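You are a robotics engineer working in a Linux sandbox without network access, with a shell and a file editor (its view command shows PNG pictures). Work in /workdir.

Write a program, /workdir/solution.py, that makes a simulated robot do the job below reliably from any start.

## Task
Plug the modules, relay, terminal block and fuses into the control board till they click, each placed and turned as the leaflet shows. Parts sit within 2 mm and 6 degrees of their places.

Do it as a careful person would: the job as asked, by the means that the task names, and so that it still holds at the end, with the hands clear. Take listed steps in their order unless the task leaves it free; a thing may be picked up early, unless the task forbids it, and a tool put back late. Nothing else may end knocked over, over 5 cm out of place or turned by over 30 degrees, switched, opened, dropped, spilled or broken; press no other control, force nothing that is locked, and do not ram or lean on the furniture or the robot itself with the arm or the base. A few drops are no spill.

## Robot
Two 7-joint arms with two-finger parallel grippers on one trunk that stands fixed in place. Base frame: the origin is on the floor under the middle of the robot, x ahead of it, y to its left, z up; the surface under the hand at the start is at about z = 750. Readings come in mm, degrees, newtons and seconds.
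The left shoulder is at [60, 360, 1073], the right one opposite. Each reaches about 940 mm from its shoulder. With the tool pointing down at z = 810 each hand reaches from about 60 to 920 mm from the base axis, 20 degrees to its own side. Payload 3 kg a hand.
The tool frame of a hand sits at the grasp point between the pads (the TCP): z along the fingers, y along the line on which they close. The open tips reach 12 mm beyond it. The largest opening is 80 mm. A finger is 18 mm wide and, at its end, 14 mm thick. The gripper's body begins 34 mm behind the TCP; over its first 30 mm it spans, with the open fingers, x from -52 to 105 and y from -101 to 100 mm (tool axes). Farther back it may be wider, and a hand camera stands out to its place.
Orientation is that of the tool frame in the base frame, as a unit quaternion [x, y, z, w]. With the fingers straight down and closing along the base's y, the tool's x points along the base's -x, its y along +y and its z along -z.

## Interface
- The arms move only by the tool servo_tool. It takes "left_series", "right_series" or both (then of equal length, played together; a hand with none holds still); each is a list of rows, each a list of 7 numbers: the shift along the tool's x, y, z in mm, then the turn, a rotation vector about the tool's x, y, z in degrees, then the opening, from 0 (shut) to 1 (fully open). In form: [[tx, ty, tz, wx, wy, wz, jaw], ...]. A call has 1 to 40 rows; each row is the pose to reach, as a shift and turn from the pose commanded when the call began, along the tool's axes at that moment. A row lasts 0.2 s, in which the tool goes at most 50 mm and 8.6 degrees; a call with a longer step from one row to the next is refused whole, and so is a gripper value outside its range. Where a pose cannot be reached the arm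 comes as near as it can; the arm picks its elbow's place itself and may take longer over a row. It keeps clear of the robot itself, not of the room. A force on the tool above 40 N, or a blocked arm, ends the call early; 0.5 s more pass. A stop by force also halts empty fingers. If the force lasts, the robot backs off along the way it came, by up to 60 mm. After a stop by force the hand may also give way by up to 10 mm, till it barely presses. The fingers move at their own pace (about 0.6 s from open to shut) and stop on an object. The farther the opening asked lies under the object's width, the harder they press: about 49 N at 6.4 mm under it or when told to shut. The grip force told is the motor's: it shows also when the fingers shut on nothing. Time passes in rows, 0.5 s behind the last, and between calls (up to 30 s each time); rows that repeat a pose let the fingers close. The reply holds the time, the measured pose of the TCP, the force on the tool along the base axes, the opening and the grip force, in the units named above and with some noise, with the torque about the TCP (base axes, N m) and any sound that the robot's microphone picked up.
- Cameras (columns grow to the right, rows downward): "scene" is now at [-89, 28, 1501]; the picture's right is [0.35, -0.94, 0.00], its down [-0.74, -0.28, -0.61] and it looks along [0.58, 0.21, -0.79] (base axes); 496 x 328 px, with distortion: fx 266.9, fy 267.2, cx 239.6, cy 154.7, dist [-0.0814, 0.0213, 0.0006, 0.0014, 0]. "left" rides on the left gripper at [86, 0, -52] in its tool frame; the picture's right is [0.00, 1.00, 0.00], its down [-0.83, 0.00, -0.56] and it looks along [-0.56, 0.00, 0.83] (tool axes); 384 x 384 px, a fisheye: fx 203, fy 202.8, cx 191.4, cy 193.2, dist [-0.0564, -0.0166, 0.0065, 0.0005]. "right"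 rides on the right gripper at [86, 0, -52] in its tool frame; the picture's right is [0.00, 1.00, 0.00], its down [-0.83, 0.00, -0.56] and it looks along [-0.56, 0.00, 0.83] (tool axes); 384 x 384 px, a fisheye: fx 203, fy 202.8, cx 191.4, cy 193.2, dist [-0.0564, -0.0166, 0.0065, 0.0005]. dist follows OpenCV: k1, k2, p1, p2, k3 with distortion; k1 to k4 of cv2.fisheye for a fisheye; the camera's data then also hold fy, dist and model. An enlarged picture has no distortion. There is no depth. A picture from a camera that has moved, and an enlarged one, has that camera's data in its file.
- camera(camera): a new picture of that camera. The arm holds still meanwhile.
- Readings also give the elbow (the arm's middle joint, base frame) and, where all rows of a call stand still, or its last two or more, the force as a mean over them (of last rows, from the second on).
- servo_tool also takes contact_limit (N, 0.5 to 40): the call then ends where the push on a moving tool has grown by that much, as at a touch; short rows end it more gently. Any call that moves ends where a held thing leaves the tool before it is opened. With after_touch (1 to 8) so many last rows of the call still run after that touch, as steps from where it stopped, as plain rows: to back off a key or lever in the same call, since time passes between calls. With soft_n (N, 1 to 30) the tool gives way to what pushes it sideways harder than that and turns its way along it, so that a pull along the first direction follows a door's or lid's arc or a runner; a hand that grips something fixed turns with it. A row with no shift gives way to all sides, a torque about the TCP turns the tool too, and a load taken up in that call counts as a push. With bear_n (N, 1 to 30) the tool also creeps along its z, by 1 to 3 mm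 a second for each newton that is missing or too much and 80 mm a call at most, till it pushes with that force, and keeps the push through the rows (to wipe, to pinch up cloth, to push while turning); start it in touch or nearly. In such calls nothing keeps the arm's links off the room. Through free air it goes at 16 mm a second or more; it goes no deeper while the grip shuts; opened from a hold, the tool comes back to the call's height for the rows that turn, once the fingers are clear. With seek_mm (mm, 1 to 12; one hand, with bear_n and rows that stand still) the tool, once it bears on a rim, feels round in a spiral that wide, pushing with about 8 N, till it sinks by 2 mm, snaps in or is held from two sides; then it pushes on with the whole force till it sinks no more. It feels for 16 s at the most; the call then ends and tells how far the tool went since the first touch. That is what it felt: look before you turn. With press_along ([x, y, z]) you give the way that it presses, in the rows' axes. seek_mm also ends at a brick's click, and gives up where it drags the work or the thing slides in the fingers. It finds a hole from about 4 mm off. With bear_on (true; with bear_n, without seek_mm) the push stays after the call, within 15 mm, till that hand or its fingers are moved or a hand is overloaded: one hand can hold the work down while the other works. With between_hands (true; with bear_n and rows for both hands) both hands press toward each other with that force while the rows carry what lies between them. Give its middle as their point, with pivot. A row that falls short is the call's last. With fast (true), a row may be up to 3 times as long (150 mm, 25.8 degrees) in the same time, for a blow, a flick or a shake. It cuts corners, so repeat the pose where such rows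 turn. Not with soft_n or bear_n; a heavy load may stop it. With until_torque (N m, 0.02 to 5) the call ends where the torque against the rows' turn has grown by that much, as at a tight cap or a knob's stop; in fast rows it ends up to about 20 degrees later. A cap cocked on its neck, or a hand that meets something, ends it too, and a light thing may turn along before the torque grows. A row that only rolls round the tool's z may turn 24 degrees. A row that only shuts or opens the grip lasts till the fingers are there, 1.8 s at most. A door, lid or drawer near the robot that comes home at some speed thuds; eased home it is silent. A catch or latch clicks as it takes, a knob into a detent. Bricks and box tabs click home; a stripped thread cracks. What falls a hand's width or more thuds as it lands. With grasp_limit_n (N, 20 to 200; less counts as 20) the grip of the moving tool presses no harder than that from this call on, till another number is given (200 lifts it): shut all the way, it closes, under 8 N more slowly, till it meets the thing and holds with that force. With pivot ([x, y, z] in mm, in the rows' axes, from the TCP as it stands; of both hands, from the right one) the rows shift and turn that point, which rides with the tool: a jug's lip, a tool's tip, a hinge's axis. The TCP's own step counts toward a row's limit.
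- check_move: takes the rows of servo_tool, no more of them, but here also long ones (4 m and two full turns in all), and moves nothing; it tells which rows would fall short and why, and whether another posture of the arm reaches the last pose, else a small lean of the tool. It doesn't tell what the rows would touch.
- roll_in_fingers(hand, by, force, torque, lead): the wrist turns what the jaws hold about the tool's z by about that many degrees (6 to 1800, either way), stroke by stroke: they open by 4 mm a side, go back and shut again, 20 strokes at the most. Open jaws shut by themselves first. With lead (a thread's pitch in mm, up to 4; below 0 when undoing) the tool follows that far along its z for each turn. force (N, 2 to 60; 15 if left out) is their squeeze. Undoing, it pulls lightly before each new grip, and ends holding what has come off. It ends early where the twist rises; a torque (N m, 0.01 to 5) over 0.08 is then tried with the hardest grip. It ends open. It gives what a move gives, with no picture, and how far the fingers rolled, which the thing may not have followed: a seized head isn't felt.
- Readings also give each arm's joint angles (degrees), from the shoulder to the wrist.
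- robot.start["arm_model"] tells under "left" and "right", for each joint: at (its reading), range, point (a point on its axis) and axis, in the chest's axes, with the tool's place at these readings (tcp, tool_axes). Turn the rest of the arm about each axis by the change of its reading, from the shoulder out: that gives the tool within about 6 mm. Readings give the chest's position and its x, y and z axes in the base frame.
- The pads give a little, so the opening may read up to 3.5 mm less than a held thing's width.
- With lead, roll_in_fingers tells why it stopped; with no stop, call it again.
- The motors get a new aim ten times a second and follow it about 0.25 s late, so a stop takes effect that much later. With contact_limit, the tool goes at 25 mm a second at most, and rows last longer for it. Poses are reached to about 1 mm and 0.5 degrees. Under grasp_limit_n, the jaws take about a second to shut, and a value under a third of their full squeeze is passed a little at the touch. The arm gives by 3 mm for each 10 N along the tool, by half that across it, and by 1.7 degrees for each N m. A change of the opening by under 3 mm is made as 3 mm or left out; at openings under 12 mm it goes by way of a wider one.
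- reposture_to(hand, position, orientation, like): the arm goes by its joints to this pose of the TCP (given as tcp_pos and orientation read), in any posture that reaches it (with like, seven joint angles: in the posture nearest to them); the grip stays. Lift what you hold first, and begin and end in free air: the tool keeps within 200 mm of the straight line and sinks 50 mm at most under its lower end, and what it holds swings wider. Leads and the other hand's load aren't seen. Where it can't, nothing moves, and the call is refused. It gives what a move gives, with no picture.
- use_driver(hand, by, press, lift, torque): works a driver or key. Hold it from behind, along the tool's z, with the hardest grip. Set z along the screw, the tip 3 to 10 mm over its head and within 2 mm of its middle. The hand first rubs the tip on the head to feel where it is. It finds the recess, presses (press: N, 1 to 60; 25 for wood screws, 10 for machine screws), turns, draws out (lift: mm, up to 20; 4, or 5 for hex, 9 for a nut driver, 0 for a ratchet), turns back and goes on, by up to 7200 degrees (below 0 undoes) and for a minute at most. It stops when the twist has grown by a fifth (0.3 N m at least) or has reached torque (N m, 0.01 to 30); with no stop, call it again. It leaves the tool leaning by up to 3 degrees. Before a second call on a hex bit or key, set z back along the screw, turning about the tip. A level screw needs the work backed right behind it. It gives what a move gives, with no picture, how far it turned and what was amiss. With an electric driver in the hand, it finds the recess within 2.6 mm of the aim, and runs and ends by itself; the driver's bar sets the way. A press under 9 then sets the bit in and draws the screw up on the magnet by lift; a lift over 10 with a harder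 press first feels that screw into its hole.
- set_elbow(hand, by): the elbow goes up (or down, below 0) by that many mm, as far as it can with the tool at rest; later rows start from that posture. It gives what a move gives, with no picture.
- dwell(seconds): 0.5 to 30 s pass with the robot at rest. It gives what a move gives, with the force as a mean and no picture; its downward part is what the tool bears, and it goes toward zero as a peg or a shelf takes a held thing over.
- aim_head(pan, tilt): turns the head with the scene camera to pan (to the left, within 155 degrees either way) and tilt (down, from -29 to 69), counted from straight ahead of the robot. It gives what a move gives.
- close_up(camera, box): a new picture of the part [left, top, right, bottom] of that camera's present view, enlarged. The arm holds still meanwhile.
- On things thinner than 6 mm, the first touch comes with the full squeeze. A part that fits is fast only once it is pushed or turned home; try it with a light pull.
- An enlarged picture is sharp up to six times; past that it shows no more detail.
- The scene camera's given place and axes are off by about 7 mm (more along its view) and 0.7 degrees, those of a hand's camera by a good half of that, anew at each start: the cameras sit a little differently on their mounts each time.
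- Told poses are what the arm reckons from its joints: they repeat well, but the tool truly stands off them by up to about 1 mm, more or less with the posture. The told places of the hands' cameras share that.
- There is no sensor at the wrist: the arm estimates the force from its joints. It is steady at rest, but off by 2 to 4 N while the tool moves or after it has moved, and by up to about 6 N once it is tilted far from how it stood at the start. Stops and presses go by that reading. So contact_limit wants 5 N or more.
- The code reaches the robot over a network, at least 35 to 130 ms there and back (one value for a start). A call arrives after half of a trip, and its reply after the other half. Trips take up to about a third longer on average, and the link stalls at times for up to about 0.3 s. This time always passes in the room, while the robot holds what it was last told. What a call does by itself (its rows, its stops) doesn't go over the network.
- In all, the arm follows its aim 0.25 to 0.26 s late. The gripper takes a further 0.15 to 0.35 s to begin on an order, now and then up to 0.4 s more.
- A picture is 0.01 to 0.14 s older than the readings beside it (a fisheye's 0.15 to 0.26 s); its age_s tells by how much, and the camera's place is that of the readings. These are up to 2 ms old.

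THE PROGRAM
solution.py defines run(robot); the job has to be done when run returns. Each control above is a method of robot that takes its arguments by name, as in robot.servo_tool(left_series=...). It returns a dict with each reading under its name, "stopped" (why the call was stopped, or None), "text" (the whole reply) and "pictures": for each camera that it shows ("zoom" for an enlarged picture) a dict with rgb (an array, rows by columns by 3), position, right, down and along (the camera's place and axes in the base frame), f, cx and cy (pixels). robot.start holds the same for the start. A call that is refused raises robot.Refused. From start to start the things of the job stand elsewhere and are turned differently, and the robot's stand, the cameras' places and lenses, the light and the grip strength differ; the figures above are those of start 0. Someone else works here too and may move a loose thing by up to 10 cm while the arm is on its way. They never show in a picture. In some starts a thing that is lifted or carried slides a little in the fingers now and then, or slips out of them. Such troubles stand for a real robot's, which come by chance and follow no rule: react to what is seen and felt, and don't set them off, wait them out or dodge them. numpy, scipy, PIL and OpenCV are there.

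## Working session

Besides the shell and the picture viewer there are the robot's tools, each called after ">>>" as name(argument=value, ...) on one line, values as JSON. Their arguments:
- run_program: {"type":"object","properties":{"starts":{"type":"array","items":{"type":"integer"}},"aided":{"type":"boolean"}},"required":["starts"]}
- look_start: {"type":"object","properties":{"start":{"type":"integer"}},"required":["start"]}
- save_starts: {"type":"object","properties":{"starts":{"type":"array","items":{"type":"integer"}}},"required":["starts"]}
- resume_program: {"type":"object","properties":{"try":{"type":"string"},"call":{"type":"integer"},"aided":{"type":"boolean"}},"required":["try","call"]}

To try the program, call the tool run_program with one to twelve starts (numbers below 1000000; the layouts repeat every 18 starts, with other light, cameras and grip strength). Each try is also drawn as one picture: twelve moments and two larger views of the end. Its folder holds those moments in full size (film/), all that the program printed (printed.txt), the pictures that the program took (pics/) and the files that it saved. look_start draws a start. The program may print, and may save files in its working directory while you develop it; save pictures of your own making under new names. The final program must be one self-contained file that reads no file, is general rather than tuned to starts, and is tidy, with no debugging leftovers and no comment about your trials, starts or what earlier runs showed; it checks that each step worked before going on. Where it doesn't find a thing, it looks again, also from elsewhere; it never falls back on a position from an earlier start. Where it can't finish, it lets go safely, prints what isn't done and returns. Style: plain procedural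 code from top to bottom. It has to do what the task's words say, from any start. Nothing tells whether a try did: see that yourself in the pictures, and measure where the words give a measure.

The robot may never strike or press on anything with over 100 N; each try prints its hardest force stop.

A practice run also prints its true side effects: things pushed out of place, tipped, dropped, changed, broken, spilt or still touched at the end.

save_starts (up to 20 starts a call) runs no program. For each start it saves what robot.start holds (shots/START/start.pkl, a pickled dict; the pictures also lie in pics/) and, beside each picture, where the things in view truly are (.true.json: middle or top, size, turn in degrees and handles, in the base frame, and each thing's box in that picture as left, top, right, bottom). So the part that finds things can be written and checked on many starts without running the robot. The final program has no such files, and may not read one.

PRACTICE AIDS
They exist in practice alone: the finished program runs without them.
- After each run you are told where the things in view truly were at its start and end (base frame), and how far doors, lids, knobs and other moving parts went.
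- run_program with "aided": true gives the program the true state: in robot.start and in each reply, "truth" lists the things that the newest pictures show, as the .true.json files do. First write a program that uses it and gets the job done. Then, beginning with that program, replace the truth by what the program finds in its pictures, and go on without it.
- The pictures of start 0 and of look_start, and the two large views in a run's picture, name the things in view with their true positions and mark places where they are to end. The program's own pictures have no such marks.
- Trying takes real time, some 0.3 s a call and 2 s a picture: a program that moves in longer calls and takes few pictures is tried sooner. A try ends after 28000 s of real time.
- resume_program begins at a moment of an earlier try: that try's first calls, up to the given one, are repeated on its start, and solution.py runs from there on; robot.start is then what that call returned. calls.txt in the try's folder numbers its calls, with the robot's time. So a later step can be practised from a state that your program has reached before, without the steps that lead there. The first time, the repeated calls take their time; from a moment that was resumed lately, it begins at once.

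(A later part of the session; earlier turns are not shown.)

```bash
cd /workdir && wc -l src/*.py && cat src/10_head.py src/20_models.py
```

```text
   49 src/10_head.py
  133 src/20_models.py
  163 src/30_vision.py
  104 src/35_search.py
  108 src/40_robot.py
   39 src/42_arm.py
  137 src/43_space.py
   47 src/45_calib.py
   77 src/50_room.py
   12 src/55_survey.py
  869 total
import itertools

import cv2
import numpy as np
from scipy.optimize import least_squares
from scipy.spatial.transform import Rotation

EX, EY, EZ = np.eye(3)


def unit(v):
    return v / np.linalg.norm(v, axis=-1, keepdims=True)


def frame(turn=(0, 0, 0), shift=(0, 0, 0)):
    """A 4 x 4 pose from a rotation vector in degrees and a shift in mm."""
    pose = np.eye(4)
    pose[:3, :3] = Rotation.from_rotvec(np.array(turn, float), degrees=True).as_matrix()
    pose[:3, 3] = shift
    return pose


def posed(axes, place):
    """A pose from its x, y and z axes and its origin."""
    return frame(Rotation.from_matrix(np.array(axes, float).T).as_rotvec(degrees=True), place)


def turn_of(pose):
    return Rotation.from_matrix(pose[:3, :3]).as_rotvec(degrees=True)


def inverse(pose):
    return np.linalg.inv(pose)


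def carry(pose, points):
    return np.asarray(points, float) @ pose[:3, :3].T + pose[:3, 3]


def nudged(pose, step):
    """The pose shifted by step[:3] and turned about its own origin by step[3:], both in outer axes."""
    new = frame(step[3:]) @ pose
    new[:3, 3] = pose[:3, 3] + step[:3]
    return new


def apart(a, b):
    """The step that nudges pose b into pose a."""
    return np.r_[a[:3, 3] - b[:3, 3], turn_of(a @ inverse(b))]
# Each stuff's red, green and blue when the mat is in balance, and how far its hue, saturation and log brightness stray.
COLOURS = {
    'mat': (66, 89, 109, 0.010, 0.025, 0.60), 'black': (44, 41, 38, 0.020, 0.030, 0.45),
    'steel': (165, 158, 145, 0.015, 0.025, 0.45), 'cream': (186, 172, 140, 0.012, 0.022, 0.45),
    'wood': (169, 138, 90, 0.015, 0.030, 0.50), 'gold': (155, 124, 62, 0.015, 0.070, 0.55),
    'red': (150, 42, 36, 0.040, 0.130, 0.60), 'orange': (195, 112, 44, 0.016, 0.060, 0.60),
    'green': (50, 128, 62, 0.030, 0.080, 0.65), 'purple': (85, 47, 116, 0.025, 0.065, 0.70),
    'blue': (52, 93, 170, 0.012, 0.070, 0.55), 'navy': (55, 80, 130, 0.012, 0.065, 0.50),
}
STUFF = {name: k for k, name in enumerate(COLOURS)}
BACKGROUND = STUFF['mat']
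PITCH = 2.54


def misfit_table():
    """For every colour, in steps of 4, how badly it suits each stuff, from 0 to 4."""
    colours = np.stack(np.meshgrid(*[np.arange(3, 257, 4.0)] * 3, indexing='ij'), -1)
    total, white, costs = colours.sum(-1), np.array([0.345, 0.336, 0.319]), []
    for name, (*like, hue, saturation, light) in COLOURS.items():
        tint = np.array(like) / sum(like) - white
        off = colours / total[..., None] - white - tint
        along = off @ unit(tint)
        cost = ((off ** 2).sum(-1) - along ** 2) / (hue + 2 / total) ** 2 + along ** 2 / (saturation + 3 / total) ** 2
        costs.append(np.minimum(0.5 * cost + 0.5 * (np.log(total / sum(like)) / light) ** 2, 2.5 if name == 'mat' else 4))
    return np.stack(costs, -1).astype(np.float32)


def make_model(blocks, spacing):
    """A model from blocks (stuff, middle, size, bevel), with points along the blocks' edges."""
    points, runs, faces, owner = [], [], [], []
    for n, (_, middle, size, bevel) in enumerate(blocks):
        half = np.array(size) / 2
        for k, si, sj in itertools.product(range(3), (-1, 1), (-1, 1)):
            run, a, b = np.eye(3)[k], si * np.eye(3)[k - 1], sj * np.eye(3)[k - 2]
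            corner = middle + (a + b) * half
            lines = [(corner - b * bevel, a, unit(a + b)), (corner - a * bevel, b, unit(a + b))]
            count = int(2 * (half[k] - bevel) / spacing)
            for start, one, other in lines if bevel else [(corner, a, b)]:
                for t in (2 * np.arange(count) + 1 - count) / max(count, 1):
                    points.append(start + run * t * (half[k] - bevel))
                    runs.append(run)
                    faces.append((one, other))
                    owner.append(n)
    middles, sizes = (np.array([block[k] for block in blocks], float) for k in (1, 2))
    low, high = middles - sizes / 2, middles + sizes / 2
    return dict(points=np.array(points), runs=np.array(runs), faces=np.array(faces), owner=np.array(owner),
                low=low, high=high, middle=(low.min(0) + high.max(0)) / 2,
                radius=np.linalg.norm(high.max(0) - low.min(0)) / 2,
                stuff=np.array([STUFF[block[0]] for block in blocks]))


def hand_boxes(gap, margin=0.0):
    """The fingers, the gripper's body and its camera as boxes in the tool frame."""
    boxes = [((-21, -104, -100), (21, 104, -34)), ((-52, -16, -88), (-20, 16, -46))]
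    for side in (-1, 1):
        for wide, inner, outer, back, front in ((9, 0, 14, -7, 12), (10, 8, 20, -15, -7), (11, 9, 28, -34, -15)):
            ys = sorted((side * (gap / 2 + inner), side * (gap / 2 + outer)))
            boxes.append(((-wide, ys[0], back), (wide, ys[1], front)))
    boxes = np.array(boxes, float)
    return boxes[:, 0] - margin, boxes[:, 1] + margin


def board_blocks():
    """The control board: x to its right, y to its back, z up from the middle of its top face."""
    sockets = [('black', (-46, -21 + y), (40.6, 5.25)) for y in (-7.62, 7.62)]
    for x in (-57, -19, 19, 57):
        sockets += [('red', (x - 6.35, 30), (5.25, 22.8)), ('black', (x + 6.35, 30), (5.25, 22.8))]
    sockets += [('cream', (19, -6), (24.05, 10.05)), ('cream', (19, -36), (24.05, 10.05)),
                ('cream', (51.9, -6), (5.25, 12.65)), ('cream', (64.1, -6), (5.25, 7.55)),
                ('green', (58, -38), (24.45, 12.05))]
    return ([(stuff, (*middle, SOCKET_TOP / 2), (*size, SOCKET_TOP), 0) for stuff, middle, size in sockets]
            + [('black', (0, 0, -0.8), (170, 110, 1.6), 0), ('wood', (0, 0, -13.5), (200, 124, 9), 0)])


def holder_blocks():
    """The loose parts holder, from the middle of its underside."""
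    cups = [((-26, 26), (21.2, 14), (14, 7)), ((26, 26), (28.1, 14), (21, 7)), ((-26, -26), (22.6, 7.5), (15.5, 1.5)),
            ((26, -26), (22.6, 7.5), (15.5, 1.5))]
    return ([('steel', (0, 0, 2.4), (96, 104, 4.8), 0)] + [('steel', (*at, 9), (*size, 8.5), 0) for at, size, _ in cups]
            + [('black', (*at, 13.25), (*hole, 0.1), 0) for at, _, hole in cups])


def pin_row(x, count, top, along_x=False):
    places = [(x, y) for y in (np.arange(count) - (count - 1) / 2) * PITCH]
    return [('gold', (*place[::-1 if along_x else 1], (top - 6) / 2), (0.64, 0.64, top + 6), 0) for place in places]


# A part's frame has the board's axes when it is plugged in, and its origin where it then meets its socket.
def processor_blocks():
    return ([('navy', (0, 0, 3.35), (44.9, 18.2, 1.6), 0), ('steel', (-17, 0, 7.35), (14.1, 12.1, 6.4), 0.6),
             ('black', (5, 0, 4.75), (10, 10, 1.2), 0), ('steel', (16.5, 0, 5.15), (5, 6, 2), 0.4)]
            + [('black', (0, y, 1.27), (38.1, 2.54, 2.54), 0) for y in (-7.62, 7.62)]
            + pin_row(-7.62, 15, 4.95, True) + pin_row(7.62, 15, 4.95, True))


def driver_blocks(stuff):
    return ([(stuff, (0, 0, 3.35), (15.24, 20.32, 1.6), 0), (stuff, (0, 2.2, 5.5), (11, 14.1, 2.75), 0),
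             ('red', (-6.35, 0, 1.27), (2.54, 20.32, 2.54), 0), ('black', (6.35, 0, 1.27), (2.54, 20.32, 2.54), 0),
             ('steel', (0, -7.4, 5.2), (3, 3, 2.1), 0.4)]
            + [(stuff, (x, 2.2, 11.5), (1, 14.1, 9.2), 0) for x in (-5, -2.5, 0, 2.5, 5)]
            + pin_row(-6.35, 8, 4.95) + pin_row(6.35, 8, 4.95))


def relay_blocks():
    return ([('orange', (0, 0, 7.7), (19, 15.5, 15.4), 0.6), ('black', (-6.8, 0, 15.4), (3, 13, 0.1), 0)]
            + pin_row(-6.1, 4, 0) + pin_row(6.1, 2, 0))


def terminal_blocks():
    ways = np.arange(-3, 4, 2) * PITCH
    return ([('green', (0, 0, 6.25), (21, 13.3, 12.5), 0.6), ('green', (0, 0, -3.3), (20, 7.9, 8.6), 0.6)]
            + [('steel', (x, -1.9, 12.5), (2.9, 2.9, 0.2), 0) for x in ways]
            + [('black', (x, -6.65, 5), (3, 0.2, 3), 0) for x in ways])


def fuse_blocks(stuff):
    return ([(stuff, (0, 0, 5.8), (18.3, 4.5, 11.6), 0.5), (stuff, (0, 0, 11.55), (19.1, 5.4, 1.9), 0.4)]
            + [('steel', (x, 0, -3.25), (5.2, 0.65, 6.5), 0) for x in (-4.62, 4.62)])


MISFITS = misfit_table()
SOCKET_TOP = 8.45
BOARD_HEIGHT = 17.0
HOLDER = make_model(holder_blocks(), 1.5)
BOARD = make_model(board_blocks(), 1.5)
MODELS = {name: make_model(blocks, 0.7) for name, blocks in {
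    'processor': processor_blocks(), 'purple driver': driver_blocks('purple'), 'green driver': driver_blocks('green'),
    'relay': relay_blocks(), 'terminal block': terminal_blocks(), 'red fuse': fuse_blocks('red'),
    'blue fuse': fuse_blocks('blue')}.items()}
# The leaflet's steps: each part with its socket on the board.
STEPS = [('processor', -46, -21), ('purple driver', -57, 30), ('purple driver', -19, 30), ('purple driver', 19, 30),
         ('green driver', 57, 30), ('relay', 58, -6), ('terminal block', 58, -38), ('red fuse', 19, -6),
         ('blue fuse', 19, -36)]
```

```bash
cd /workdir && cat src/30_vision.py src/35_search.py
```

```text
INNER_WEIGHT = 0.3


def project(view, points):
    local = carry(view['inward'], points)
    if 'dist' not in view:
        return local[..., :2] / np.maximum(local[..., 2:], 1.0) * view['f'] + view['centre']
    off = np.linalg.norm(local[..., :2], axis=-1, keepdims=True) + 1e-9
    angle = np.arctan2(off, local[..., 2:])
    return local[..., :2] / off * angle * np.polyval([*view['dist'][::-1], 1], angle ** 2) * view['f'] + view['centre']


def rays(view, pixels):
    flat = (np.asarray(pixels, float) - view['centre']) / view['f']
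    return unit(np.concatenate([flat, np.ones(flat.shape[:-1] + (1,))], -1) @ view['pose'][:3, :3].T)


def placed(view, pose):
    return dict(view, pose=pose, inward=inverse(pose))


def cast(eye, ways, low, high):
    """Distance along each ray to each axis-parallel box, infinite where it misses."""
    slow = (1 / np.where(np.abs(ways) < 1e-7, 1e-7, ways)).astype(np.float32)
    near, far = np.float32(0), np.float32(np.inf)
    for k in range(3):
        a = slow[:, k, None] * (low[:, k] - eye[k]).astype(np.float32)
        b = slow[:, k, None] * (high[:, k] - eye[k]).astype(np.float32)
        near, far = np.maximum(near, np.minimum(a, b)), np.minimum(far, np.maximum(a, b))
    return np.where(far > near, near, np.inf)


def screen_distance(view, ways):
    """How far each ray gets before it meets something known to stand in the view."""
    reach = np.full(len(ways), np.inf)
    for pose, low, high in view['screens']:
        eye = carry(inverse(pose), view['pose'][:3, 3])
        reach = np.minimum(reach, cast(eye, ways @ pose[:3, :3], low, high).min(1))
    return reach


def stuff_along(model, pose, view, ways):
    """The model's stuff that each ray meets first, or BACKGROUND, and the distance to it."""
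    eye = carry(inverse(pose), view['pose'][:3, 3])
    reach = cast(eye, ways @ pose[:3, :3], model['low'], model['high'])
    first = reach.min(1)
    return np.where(np.isfinite(first), model['stuff'][reach.argmin(1)], BACKGROUND), first


def misfit(colours, stuff):
    index = np.clip(colours / 4, 0, 63).astype(int)
    return MISFITS[index[..., 0], index[..., 1], index[..., 2], stuff]


def sample(view, pixels):
    grid = pixels.astype(np.float32)
    return cv2.remap(view['image'], grid[..., 0], grid[..., 1], cv2.INTER_LINEAR, borderMode=cv2.BORDER_REPLICATE)


def inside(view, pixels, margin=3):
    return ((pixels > margin) & (pixels < np.array(view['image'].shape[1::-1]) - 1 - margin)).all(-1)


def seen_edges(model, pose, view):
    """The model's edge points that the view should show: pixel, outward normal, stuff on both sides, and
    how each moves along its normal when the pose is nudged."""
    camera = view['pose'][:3, 3]
    eye = carry(inverse(pose), camera)
    toward = eye - model['points']
    facing = (np.einsum('nk,nfk->nf', toward, model['faces']) > 0).sum(1)
    world = carry(pose, model['points'])
    pixels = project(view, world)
    pick = np.nonzero((facing > 0) & inside(view, pixels))[0]
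    length = np.linalg.norm(toward[pick], axis=1)
    reach = cast(eye, -toward[pick] / length[:, None], model['low'], model['high'])
    reach[np.arange(len(pick)), model['owner'][pick]] = np.inf
    clear = np.minimum(reach.min(1, initial=np.inf), screen_distance(view, unit(world[pick] - camera)))
    pick = pick[clear > length - 0.1]
    world, pixels = world[pick], pixels[pick]
    along = unit(project(view, world + 0.1 * model['runs'][pick] @ pose[:3, :3].T) - pixels + 1e-9)
    normal = along[:, ::-1] * [1, -1]
    outward = project(view, world + 0.1 * model['faces'][pick].sum(1) @ pose[:3, :3].T) - pixels
    normal *= np.where((outward * normal).sum(1) < 0, -1, 1)[:, None]
    slope = np.stack([((project(view, world + 0.1 * e) - pixels) * normal).sum(1) * 10 for e in (EX, EY, EZ)], 1)
    own = model['stuff'][model['owner'][pick]]
    beyond = stuff_along(model, pose, view, rays(view, pixels + 1.5 * normal))[0]
    outline = facing[pick] == 1
    return dict(pick=pick, pixels=pixels, normal=normal, own=own, beyond=np.where(outline, beyond, own),
                outline=outline, slope=np.c_[slope, np.radians(np.cross(world - pose[:3, 3], slope))])


def edge_profiles(view, edges, steps):
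    tangent = edges['normal'][:, ::-1] * [1, -1]
    line = edges['pixels'][:, None] + edges['normal'][:, None] * steps[:, None]
    return sum(sample(view, line + k * tangent[:, None]) for k in (-1.5, 0, 1.5)) / 3


def border_strength(view, edges, steps):
    """Along each edge point's normal, how much each place looks like the border between its two stuffs (0 to 1)."""
    colours = edge_profiles(view, edges, steps)
    lean = np.clip(misfit(colours, edges['beyond'][:, None]) - misfit(colours, edges['own'][:, None]), -1.5, 1.5)
    kernel = np.array([[1, 1, 1, 0, -1, -1, -1]], np.float32) / 9
    return np.maximum(cv2.filter2D(lean.astype(np.float32), -1, kernel, borderType=cv2.BORDER_REPLICATE), 0)


def best_peaks(strength, steps, reach):
    """For each row the offset and height of its best peak, near ones preferred."""
    middle = strength[:, 1:-1]
    peaks = (middle >= strength[:, 2:]) & (middle > strength[:, :-2]) & (np.abs(steps[1:-1]) <= reach)
    peaks &= (strength[:, 2:] > 0) & (strength[:, :-2] > 0)
    worth = np.where(peaks, np.sqrt(middle) * np.exp(-0.5 * (steps[1:-1] / reach) ** 2), 0)
    rows, k = np.arange(len(worth)), worth.argmax(1) + 1
    a, b, c = strength[rows, k - 1], strength[rows, k], strength[rows, k + 1]
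    offset = steps[k] + (steps[1] - steps[0]) * np.clip(0.5 * (a - c) / np.minimum(a - 2 * b + c, -1e-6), -1, 1)
    return offset, np.where(worth.max(1) > 0, b, 0)


def edge_offsets(model, pose, view, reach, sharp):
    """Finds the model's edges within reach (mm) of where the pose puts them: by colour, or by contrast if sharp.
    Gives the edges, their offsets in pixels, their weights and the reach in pixels."""
    edges = seen_edges(model, pose, view)
    usable = ((edges['own'] != edges['beyond']) | sharp) & ((edges['own'] != STUFF['gold']) | (reach < PITCH / 3))
    edges = {key: value[usable] for key, value in edges.items()}
    reach = max(reach * view['f'] / np.linalg.norm(pose[:3, 3] - view['pose'][:3, 3]), 1.5)
    if not len(edges['pick']):
        return edges, np.zeros(0), np.zeros(0), reach
    if sharp:
        steps = np.arange(-reach - 2, reach + 2.1, 0.5)
        colours = edge_profiles(view, edges, steps)
        contrast = np.linalg.norm(colours[:, 2:] - colours[:, :-2], axis=2)
        rise = cv2.filter2D(misfit(colours, edges['own'][:, None]), -1, np.array([[-1, -1, -1, 0, 1, 1, 1]]) / 3)
        contrast[(rise[:, 1:-1] < -0.4) & (edges['own'] != edges['beyond'])[:, None]] = 0
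        offset, height = best_peaks(contrast, steps[1:-1], reach)
        weight = np.clip((height - 3) / 12, 0, 1) * np.where(edges['outline'], 1, INNER_WEIGHT)
    else:
        stride = max(reach / 10, 0.7)
        steps = np.arange(-reach - 4 * stride, reach + 4.1 * stride, stride)
        offset, weight = best_peaks(border_strength(view, edges, steps), steps, reach)
    return edges, offset, weight, reach


def align(model, pose, views, reaches, sharp=False, doubt=None, prior=None):
    """Moves the pose till the model's edges lie on those of the views. doubt is the 6 x 6 covariance of the prior
    pose. Gives the pose, the share of edges that agree and the information that the views hold about the pose."""
    stiff = np.linalg.inv(np.diag([20.0] * 3 + [30.0] * 3) ** 2 if doubt is None else doubt)
    prior = pose if prior is None else prior
    agreed, known = 0.0, np.zeros((6, 6))
    for reach in reaches:
        found = [edge_offsets(model, pose, view, reach, sharp) for view in views]
        slope = np.concatenate([f[0]['slope'] / f[3] for f in found])
        offset = np.concatenate([f[1] / f[3] for f in found])
        weight = np.concatenate([f[2] for f in found])
        if weight.sum() < 5:
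            return pose, 0.0, np.zeros((6, 6))
        step = np.zeros(6)
        for width in (1.0, 0.6, 0.4, 0.3, 0.25):
            trust = weight / (1 + ((offset - slope @ step) / width) ** 2) ** 2
            known = slope.T * trust @ slope
            step = np.linalg.solve(known + stiff, slope.T @ (trust * offset) + stiff @ apart(prior, pose))
        pose = nudged(pose, step)
        counted = np.concatenate([(f[0]['own'] != f[0]['beyond']) | (f[0]['own'] == BACKGROUND) for f in found])
        agreed = ((weight > 0.2) & (np.abs(offset - slope @ step) < 0.5))[counted].sum() / max(counted.sum(), 1)
    return pose, agreed, known
COMMON = [STUFF[name] for name in ('black', 'steel', 'cream', 'wood')]


def grid_round(view, point, radius, count):
    """A square grid of places that faces the camera and covers a ball round the point, and its mesh in mm."""
    ticks = np.linspace(-radius, radius, count)
    offset = point - view['pose'][:3, 3]
    across = unit(np.cross(view['pose'][:3, 1], offset))
    return point + ticks[None, :, None] * across + ticks[:, None, None] * np.cross(unit(offset), across), ticks[1] - ticks[0]


def patch_of(view, places, mesh):
    """What the view shows toward a grid of places: for each ray how much better each stuff explains its colour than
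    what would lie there anyway."""
    pixels = project(view, places)
    ways = unit(places - view['pose'][:3, 3]).reshape(-1, 3)
    colours, seen = sample(view, pixels).reshape(-1, 3), inside(view, pixels, 0).ravel()
    costs = misfit(colours, slice(None))
    plain = np.minimum(costs[:, BACKGROUND], costs[:, COMMON].min(1) + 0.7)
    for model, pose in view['backdrop']:
        plain = np.minimum(plain, costs[np.arange(len(costs)), stuff_along(model, pose, view, ways)[0]])
    gain = np.clip(plain[:, None] - costs, -2, 2) * seen[:, None]
    gain[:, BACKGROUND] = 0
    return dict(view=view, places=places, mesh=mesh, ways=ways, gain=gain,
                screened=np.where(seen, screen_distance(view, ways), 0))


def evidence(model, pose, patches):
    """How well colours and edges bear the pose out: summed in square mm a view, and as a mean from -2 to 3."""
    total, area = 0.0, 1e-9
    for patch in patches:
        stuff, distance = stuff_along(model, pose, patch['view'], patch['ways'])
        hit = np.nonzero(distance < patch['screened'])[0]
        edges, _, weight, _ = edge_offsets(model, pose, patch['view'], 0.5, True)
        support = (weight / np.where(edges['outline'], 1, INNER_WEIGHT)).sum() / max(len(weight), 1)
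        total += (patch['gain'][hit, stuff[hit]] + support).sum() * patch['mesh'] ** 2
        area += len(hit) * patch['mesh'] ** 2
    return total / len(patches), total / area


def nearest_point(eyes, ways, guess, pull):
    """The point nearest to all the rays, drawn lightly toward the guess."""
    across = np.eye(3) - ways[:, :, None] * ways[:, None, :]
    return np.linalg.solve(across.sum(0) + pull * np.eye(3), np.einsum('nij,nj->i', across, eyes) + pull * guess)


def slid(model, turn, point, patches):
    """The model in that turn, slid from the point to where the coarse patches show it best, and its score."""
    pose = nudged(turn, np.r_[point - carry(turn, model['middle']), 0, 0, 0])
    score, eyes, ways = 0.0, [], []
    for patch in patches:
        places, count = patch['places'], len(patch['places'])
        drawn = stuff_along(model, pose, patch['view'], patch['ways'])[0].reshape(count, count)
        gain = np.pad(patch['gain'].reshape(count, count, -1), ((7, 7), (7, 7), (0, 0)))
        match = sum(cv2.matchTemplate(gain[..., k].copy(), (drawn == k).astype(np.float32), cv2.TM_CCORR)
                    for k in set(model['stuff']))
        row, column = np.array(np.unravel_index(match.argmax(), match.shape)) - 7
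        eyes.append(patch['view']['pose'][:3, 3])
        ways.append(point + row * (places[1, 0] - places[0, 0]) + column * (places[0, 1] - places[0, 0]) - eyes[-1])
        score += match.max() * patch['mesh'] ** 2
    return score, nudged(pose, np.r_[nearest_point(np.array(eyes), unit(np.array(ways)), point, 0.01) - point, 0, 0, 0])


def distinct(scored, count, degrees):
    """The best few of the scored poses that differ from one another in their turn."""
    kept = []
    for _, pose in sorted(scored, key=lambda item: -item[0]):
        if len(kept) < count and all(np.linalg.norm(apart(pose, other)[3:]) > degrees for other in kept):
            kept.append(pose)
    return kept


def rough_poses(model, point, views):
    """The likeliest ways in which the part may lie or lean near the point."""
    patches = [patch_of(view, *grid_round(view, point, model['radius'] + 4, 44)) for view in views]
    for patch in patches:
        patch['gain'][patch['screened'] < np.linalg.norm(point - patch['view']['pose'][:3, 3])] = 0
    sides = [(0, 0, 0), (180, 0, 0), (90, 0, 0), (-90, 0, 0), (0, 90, 0), (0, -90, 0)]
    lying = [slid(model, frame((0, 0, heading)) @ frame(side), point, patches)
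             for side in sides for heading in range(0, 360, 15)]
    leaning = [slid(model, frame(lean) @ pose, point, patches) for pose in distinct(lying, 16, 25)
               for lean in ((30, 0, 0), (-30, 0, 0), (0, 30, 0), (0, -30, 0))]
    return distinct(lying, 7, 35) + distinct(leaning, 3, 35)


def twins(model, pose):
    """The pose turned by half turns about the part's own axes, which leave its outline much the same."""
    middle = frame(shift=(model['middle'] * EZ))
    return [pose @ middle @ frame(180 * axis) @ inverse(middle) for axis in (EX, EY)] + [pose @ frame((0, 0, 180))]


def settled(model, pose, views, reaches=(3, 2.5, 2, 1.5, 1.2, 1)):
    return align(model, align(model, pose, views, reaches)[0], views, (0.8, 0.6, 0.4), sharp=True)[0]


def best_pose(model, point, views, known=()):
    """The pose near the point that suits the views best, with its summed and its mean evidence."""
    patches = [patch_of(view, *grid_round(view, point, model['radius'] + 10, 150)) for view in views]
    poses = [settled(model, pose, views) for pose in [*known, *rough_poses(model, point, views)]]
    best = max(poses, key=lambda pose: evidence(model, pose, patches))
    best = max([best] + [settled(model, twin, views) for twin in twins(model, best)[:2]],
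               key=lambda pose: evidence(model, pose, patches))
    best = max([best, twins(model, best)[2]], key=lambda pose: evidence(model, pose, patches))
    return best, *evidence(model, best, patches)
```

```bash
cd /workdir && cat src/40_robot.py src/42_arm.py src/43_space.py
```

```text
OTHER = {'left': 'right', 'right': 'left'}
live = {}
site = dict(loose=[], plugged=[], holders=[])
hands = {'left': dict(side=1, jaw=80.0), 'right': dict(side=-1, jaw=80.0)}


def act(control, **arguments):
    """Calls a control of the robot and keeps its readings."""
    live['now'] = getattr(live['robot'], control)(**arguments)
    return live['now']


def tool(hand):
    pose = frame(shift=live['now'][hand + '_tcp_pos'])
    pose[:3, :3] = Rotation.from_quat(live['now'][hand + '_orientation']).as_matrix()
    return pose


def gap(hand):
    return live['now'][hand + '_finger_gap']


def downward(heading, place=(0, 0, 0), lean=(0, 0, 0)):
    """The tool pointing down at a heading, then leaned by a rotation vector."""
    return frame(lean, place) @ frame((0, 0, heading)) @ frame((0, 180, 0))


def lean_and_heading(hand, pose):
    """The arguments of downward for a pose, with the heading counted within the wrist's range."""
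    axis = np.cross(-EZ, pose[:3, 2])
    lean = unit(axis + 1e-12) * np.degrees(np.arctan2(np.linalg.norm(axis), -pose[2, 2]))
    closing = (frame(-lean) @ pose)[:3, 1]
    reach = pose[:3, 3] - 200 * pose[:3, 2] - hands[hand]['shoulder']
    middle = np.degrees(np.arctan2(reach[1], reach[0])) - 45 * hands[hand]['side']
    return np.r_[lean, (np.degrees(np.arctan2(-closing[0], closing[1])) - middle + 180) % 360 - 180 + middle]


def between(hand, start, end, stride=35.0):
    """The poses on the direct way from start to end, a row's step apart."""
    a, b = (np.r_[pose[:3, 3], lean_and_heading(hand, pose)] for pose in (start, end))
    count = int(max(np.linalg.norm((b - a)[:3]) / stride, np.linalg.norm((b - a)[3:]) * 5 / stride)) + 1
    return [downward(c[6], c[:3], c[3:6]) for c in np.linspace(a, b, count + 1)[1:]]


def rows_for(hand, poses):
    back = inverse(tool(hand))
    return [[*map(float, (back @ pose)[:3, 3]), *map(float, turn_of(back @ pose)), hands[hand]['jaw'] / 80]
            for pose in poses]


def glide(hand, target, stride=35.0, **options):
    """Goes straight to the target and comes to rest; tells whether it got there."""
    for _ in range(6):
        poses = between(hand, tool(hand), target, stride)
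        reply = act('servo_tool', **{hand + '_series': rows_for(hand, (poses + [target])[:20])}, **options)
        if reply['stopped'] or len(poses) < 20:
            break
    miss = apart(target, tool(hand))
    return not reply['stopped'] and np.linalg.norm(miss[:3]) < 5 and np.linalg.norm(miss[3:]) < 3


def set_jaw(hand, opening, **options):
    hands[hand]['jaw'] = opening
    act('servo_tool', **{hand + '_series': [[0, 0, 0, 0, 0, 0, opening / 80]] * 3}, **options)


def told_camera(picture):
    return posed([picture['right'], picture['down'], picture['along']], picture['position'])


def camera(hand):
    return tool(hand) @ hands[hand]['mount'] @ hands[hand]['fix']


def view_of(hand, picture):
    """A picture of that hand's camera with its true pose, its white balance and the hands that stand in it."""
    told, other = told_camera(picture), OTHER[hand]
    at = told @ inverse(hands[hand]['mount'])
    view = dict(image=picture['rgb'].astype(np.float32) * hands[hand]['gain'], f=picture['f'], tool=at, backdrop=[],
                centre=np.array([picture['cx'], picture['cy']]),
                screens=[(at, *hand_boxes(gap(hand), 0.5)), (tool(other), *hand_boxes(gap(other), 1.5))])
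    if picture.get('model') == 'fisheye':
        view['dist'] = picture['dist']
    return placed(view, told @ hands[hand]['fix'])


def look(hand, point, radius):
    """An enlarged view from that hand's camera of a ball round the point."""
    whole = placed(view_of(hand, hands[hand]['lens']), camera(hand))
    half = int(np.clip(whole['f'] * np.arctan2(radius, np.linalg.norm(point - whole['pose'][:3, 3])), 32, 140))
    left, top = np.clip(project(whole, point) - half, 0, np.array(whole['image'].shape[1::-1]) - 2 * half).astype(int)
    box = [int(edge) for edge in (left, top, left + 2 * half, top + 2 * half)]
    return view_of(hand, live['robot'].close_up(camera=hand, box=box)['pictures']['zoom'])


def glance(hand):
    return view_of(hand, live['robot'].camera(camera=hand)['pictures'][hand])


def set_up(robot):
    live.update(robot=robot, now=robot.start)
    for hand, kit in hands.items():
        lens = robot.start['pictures'][hand]
        kit.update(lens=lens, mount=inverse(tool(hand)) @ told_camera(lens), fix=np.eye(4), gain=np.ones(3, np.float32))
        model = robot.start['arm_model'][hand]
        chest = posed(robot.start['chest axes'], robot.start['chest position'])
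        kit.update(model=model, chest=chest, tip=posed(model['tool_axes'], model['tcp']),
                   shoulder=carry(chest, model['point'][0]))
def links_at(hand, angles):
    """The points and axes of the arm's joints at these angles, and the tool's pose."""
    model = hands[hand]['model']
    pose, points, axes = hands[hand]['chest'], [], []
    for at, point, axis, angle in zip(model['at'], np.array(model['point']), unit(np.array(model['axis'])), angles):
        points.append(carry(pose, point))
        axes.append(pose[:3, :3] @ axis)
        joint = np.eye(4)
        joint[:3, :3] = cv2.Rodrigues(axis * np.radians(angle - at))[0]
        joint[:3, 3] = point - joint[:3, :3] @ point
        pose = pose @ joint
    return np.array(points), np.array(axes), pose @ hands[hand]['tip']


def posture_for(hand, pose, swivel):
    """The joint angles, with the third at swivel, that reach the pose well within their ranges, or None."""
    side, free = hands[hand]['side'], [0, 1, 3, 4, 5, 6]
    reach = pose[:3, 3] - 200 * pose[:3, 2] - hands[hand]['shoulder']
    bearing = np.degrees(np.arctan2(reach[1], reach[0]))
    angles = np.array([-side * bearing - 0.8 * swivel, 15, swivel, 125, 0, 50,
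                       side * (lean_and_heading(hand, pose)[3] - bearing)])
    for _ in range(25):
        points, axes, at = links_at(hand, angles)
        miss = apart(pose, at)
        if np.abs(miss).max() < 0.05:
            low, high = np.array(hands[hand]['model']['range']).T
            return angles if (np.minimum(angles - low, high - angles) > 4).all() and angles[3] > 42 else None
        slope = np.c_[np.radians(np.cross(axes, at[:3, 3] - points)), axes][free].T
        step = np.linalg.solve(slope.T @ slope + 0.01 * np.eye(6), slope.T @ miss)
        angles[free] += step * min(1, 25 / np.abs(step).max())
    return None


def swing_to(hand, angles):
    """Moves the arm by its joints into the posture; tells whether it got there."""
    pose = links_at(hand, angles)[2]
    reply = act('reposture_to', hand=hand, position=pose[:3, 3].tolist(), like=angles.tolist(),
                orientation=Rotation.from_matrix(pose[:3, :3]).as_quat().tolist())
    return not reply['stopped'] and np.linalg.norm(apart(pose, tool(hand))) < 8
def solids(pose, low, high, margin):
    """Boxes in a pose's frame, as rows of middle, axes, half sizes and the margin to keep round them."""
    low, high = np.atleast_2d(np.array(low, float), np.array(high, float))
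    return np.c_[carry(pose, (low + high) / 2), np.tile(pose[:3, :3].T.ravel(), (len(low), 1)), (high - low) / 2,
                 np.broadcast_to(margin, len(low))]


def rod(a, b, radius):
    run = unit(b - a)
    across = unit(np.cross(run, (0.3, 0.5, 0.8)))
    return np.r_[(a + b) / 2, run, across, np.cross(run, across), np.linalg.norm(b - a) / 2, 0, 0, radius]


def clearance(ours, theirs):
    """The least gap between two sets of solids, by separating axes, up to 30 mm; below 0 where they meet."""
    sizes = [np.linalg.norm(rows[:, 12:15], axis=1) + rows[:, 15] for rows in (ours, theirs)]
    i, j = np.nonzero(np.linalg.norm(ours[:, None, :3] - theirs[:, :3], axis=2) < sizes[0][:, None] + sizes[1] + 30)
    a, b = ours[i], theirs[j]
    own, other, offset = a[:, 3:12].reshape(-1, 3, 3), b[:, 3:12].reshape(-1, 3, 3), (b - a)[:, None, :3]
    lines = unit(np.hstack([own, other, np.cross(own[:, :, None], other[:, None]).reshape(-1, 9, 3), offset]) + 1e-9)
    spans = np.hstack([own * a[:, 12:15, None], other * b[:, 12:15, None]])
    gaps = np.abs((lines * offset).sum(2)) - np.abs(lines @ spans.transpose(0, 2, 1)).sum(2)
    return (gaps.max(1) - a[:, 15] - b[:, 15]).min(initial=30)


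def hand_solids(pose, opening):
    low, high = hand_boxes(opening)
    wrist = [((20, -14, -100), (80, 14, -62)), ((78, -20, -88), (110, 20, -44)), ((-95, -32, -155), (50, 32, -100))]
    return np.vstack([solids(pose, low, high, np.where(high[:, 2] > -34, 0, 3)),
                      solids(pose, *np.array(wrist).transpose(1, 0, 2), 3)])


def arm_solids(hand, points, axes, pose):
    """The arm's links from the shoulder to the flange as rounded rods."""
    shoulder, elbow, wrist, down = points[0], points[3], points[5], pose[:3, 2]
    upper, fore, flange = 0.2 * shoulder + 0.8 * points[2], wrist + 280 * axes[4], pose[:3, 3] - 207 * down
    bulge = -82 * hands[hand]['side'] * axes[5]
    return np.array([rod(shoulder, upper, 62), rod(upper, elbow, 62), rod(elbow - 60 * axes[3], elbow + 60 * axes[3], 64),
                     rod(elbow, fore, 62), rod(fore, (fore + wrist) / 2, 60), rod(wrist, wrist + bulge, 56),
                     rod((2 * fore + wrist) / 3 + bulge / 2, wrist + bulge, 50), rod(wrist, flange, 52),
                     rod(flange - 45 * down, flange + 75 * down, 50)])


def limb(hand, angles):
    """The whole arm with its hand and whatever the fingers may hold."""
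    links = links_at(hand, angles)
    return np.vstack([arm_solids(hand, *links), hand_solids(links[2], gap(hand)),
                      solids(links[2], (-23, -10, 0), (23, 10, 26), 0)])


def widened(rows, margin):
    return rows + margin * np.eye(16)[15]


def standing(but=None):
    """The table, the wall on its left, the clutter on its right, the leaning leaflet and the things on the mat."""
    back, left, _, right = site['borders']
    things = [(part['model'], part['pose']) for part in site['loose'] + site['plugged'] if part is not but]
    return np.vstack([solids(site['mat'], (-900, -900, -200), (900, 900, 0), 0.3),
                      solids(left, (-1500, 35, -800), (1500, 400, 1500), 6),
                      solids(right, (-900, 130, 0), (900, 900, 185), 0),
                      solids(back @ frame((-26, 0, 0)), (-900, 0, -100), (900, 400, 900), 7)]
                     + [solids(pose, model['low'], model['high'], 1) for model, pose in fixtures()]
                     + [solids(pose, model['low'].min(0), model['high'].max(0), 1) for model, pose in things])


def fixtures():
    return [(BOARD, site['board'])] + [(HOLDER, pose) for pose in site['holders']]


def joints(hand):
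    return np.array(live['now'][hand + '_joint angles'])


def posture_through(hand, poses, opening, room):
    """A posture for the first of the poses from which the hand can go through the others clear of the room."""
    if any(clearance(hand_solids(pose, opening), room) < 0 for pose in poses):
        return None
    best = (10, None)
    for swivel in (0, -20, 20, -40, 40):
        ends = [posture_for(hand, pose, swivel) for pose in (poses[0], poses[-1])]
        if ends[0] is None or ends[1] is None:
            continue
        spare = min(clearance(arm_solids(hand, *links_at(hand, angles)), room) for angles in ends)
        best = max(best, (spare, ends[0]), key=lambda item: item[0])
        if spare > 25:
            break
    return best[1]


def way_clear(hand, start, end, room):
    count = int(np.abs(end - start).max() / 3) + 3
    spare = [clearance(limb(hand, angles), room) for angles in np.linspace(start, end, count)]
    return min(spare) > min(10, spare[0] - 1, spare[-1] - 1)


def eased(hand, angles, toward):
    """The posture with the tool drawn a little way toward a point in the open."""
    pose = links_at(hand, angles)[2]
    way = toward - pose[:3, 3]
    return posture_for(hand, nudged(pose, np.r_[way * min(1, 110 / (np.linalg.norm(way) + 1)), 0, 0, 0]), angles[2])


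def travel(hand, goal):
    """Takes the arm to a posture by a way that is clear of everything known; tells whether it got there."""
    if goal is None:
        return False
    room = np.vstack([standing(), widened(limb(OTHER[hand], joints(OTHER[hand])), 10)])
    start, middle = joints(hand), open_air(hand)
    out, hub, into = eased(hand, start, middle), posture_for(hand, downward(0, middle), 0), eased(hand, goal, middle)
    for route in ([], [into], [out], [out, into], [hub], [out, hub], [hub, into], [out, hub, into]):
        stops = [start, *route, goal]
        if any(stop is None for stop in stops) or not all(way_clear(hand, a, b, room) for a, b in zip(stops, stops[1:])):
            continue
        try:
            return all(swing_to(hand, stop) for stop in stops[1:])
        except live['robot'].Refused:
            if np.abs(joints(hand) - start).max() > 3:
                return False
    return False


def open_air(hand):
    """A point with room all round, over that hand's side of the mat."""
    point = carry(site['mat'], (0 if hand == 'left' else 230, -90, 230))
    return np.r_[np.clip(point[0], 420, 520), point[1:]]


def go_to(hand, pose):
    return travel(hand, posture_through(hand, [pose], gap(hand), standing()))


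def park(hand):
    """Takes the hand out of the other one's way."""
    aside = carry(site['mat'], (-120, 0, 480) if hand == 'left' else (580, 0, 360))
    pose = downward(0, (400, *aside[1:]))
    return np.linalg.norm(apart(pose, tool(hand))) < 10 or go_to(hand, pose)
```

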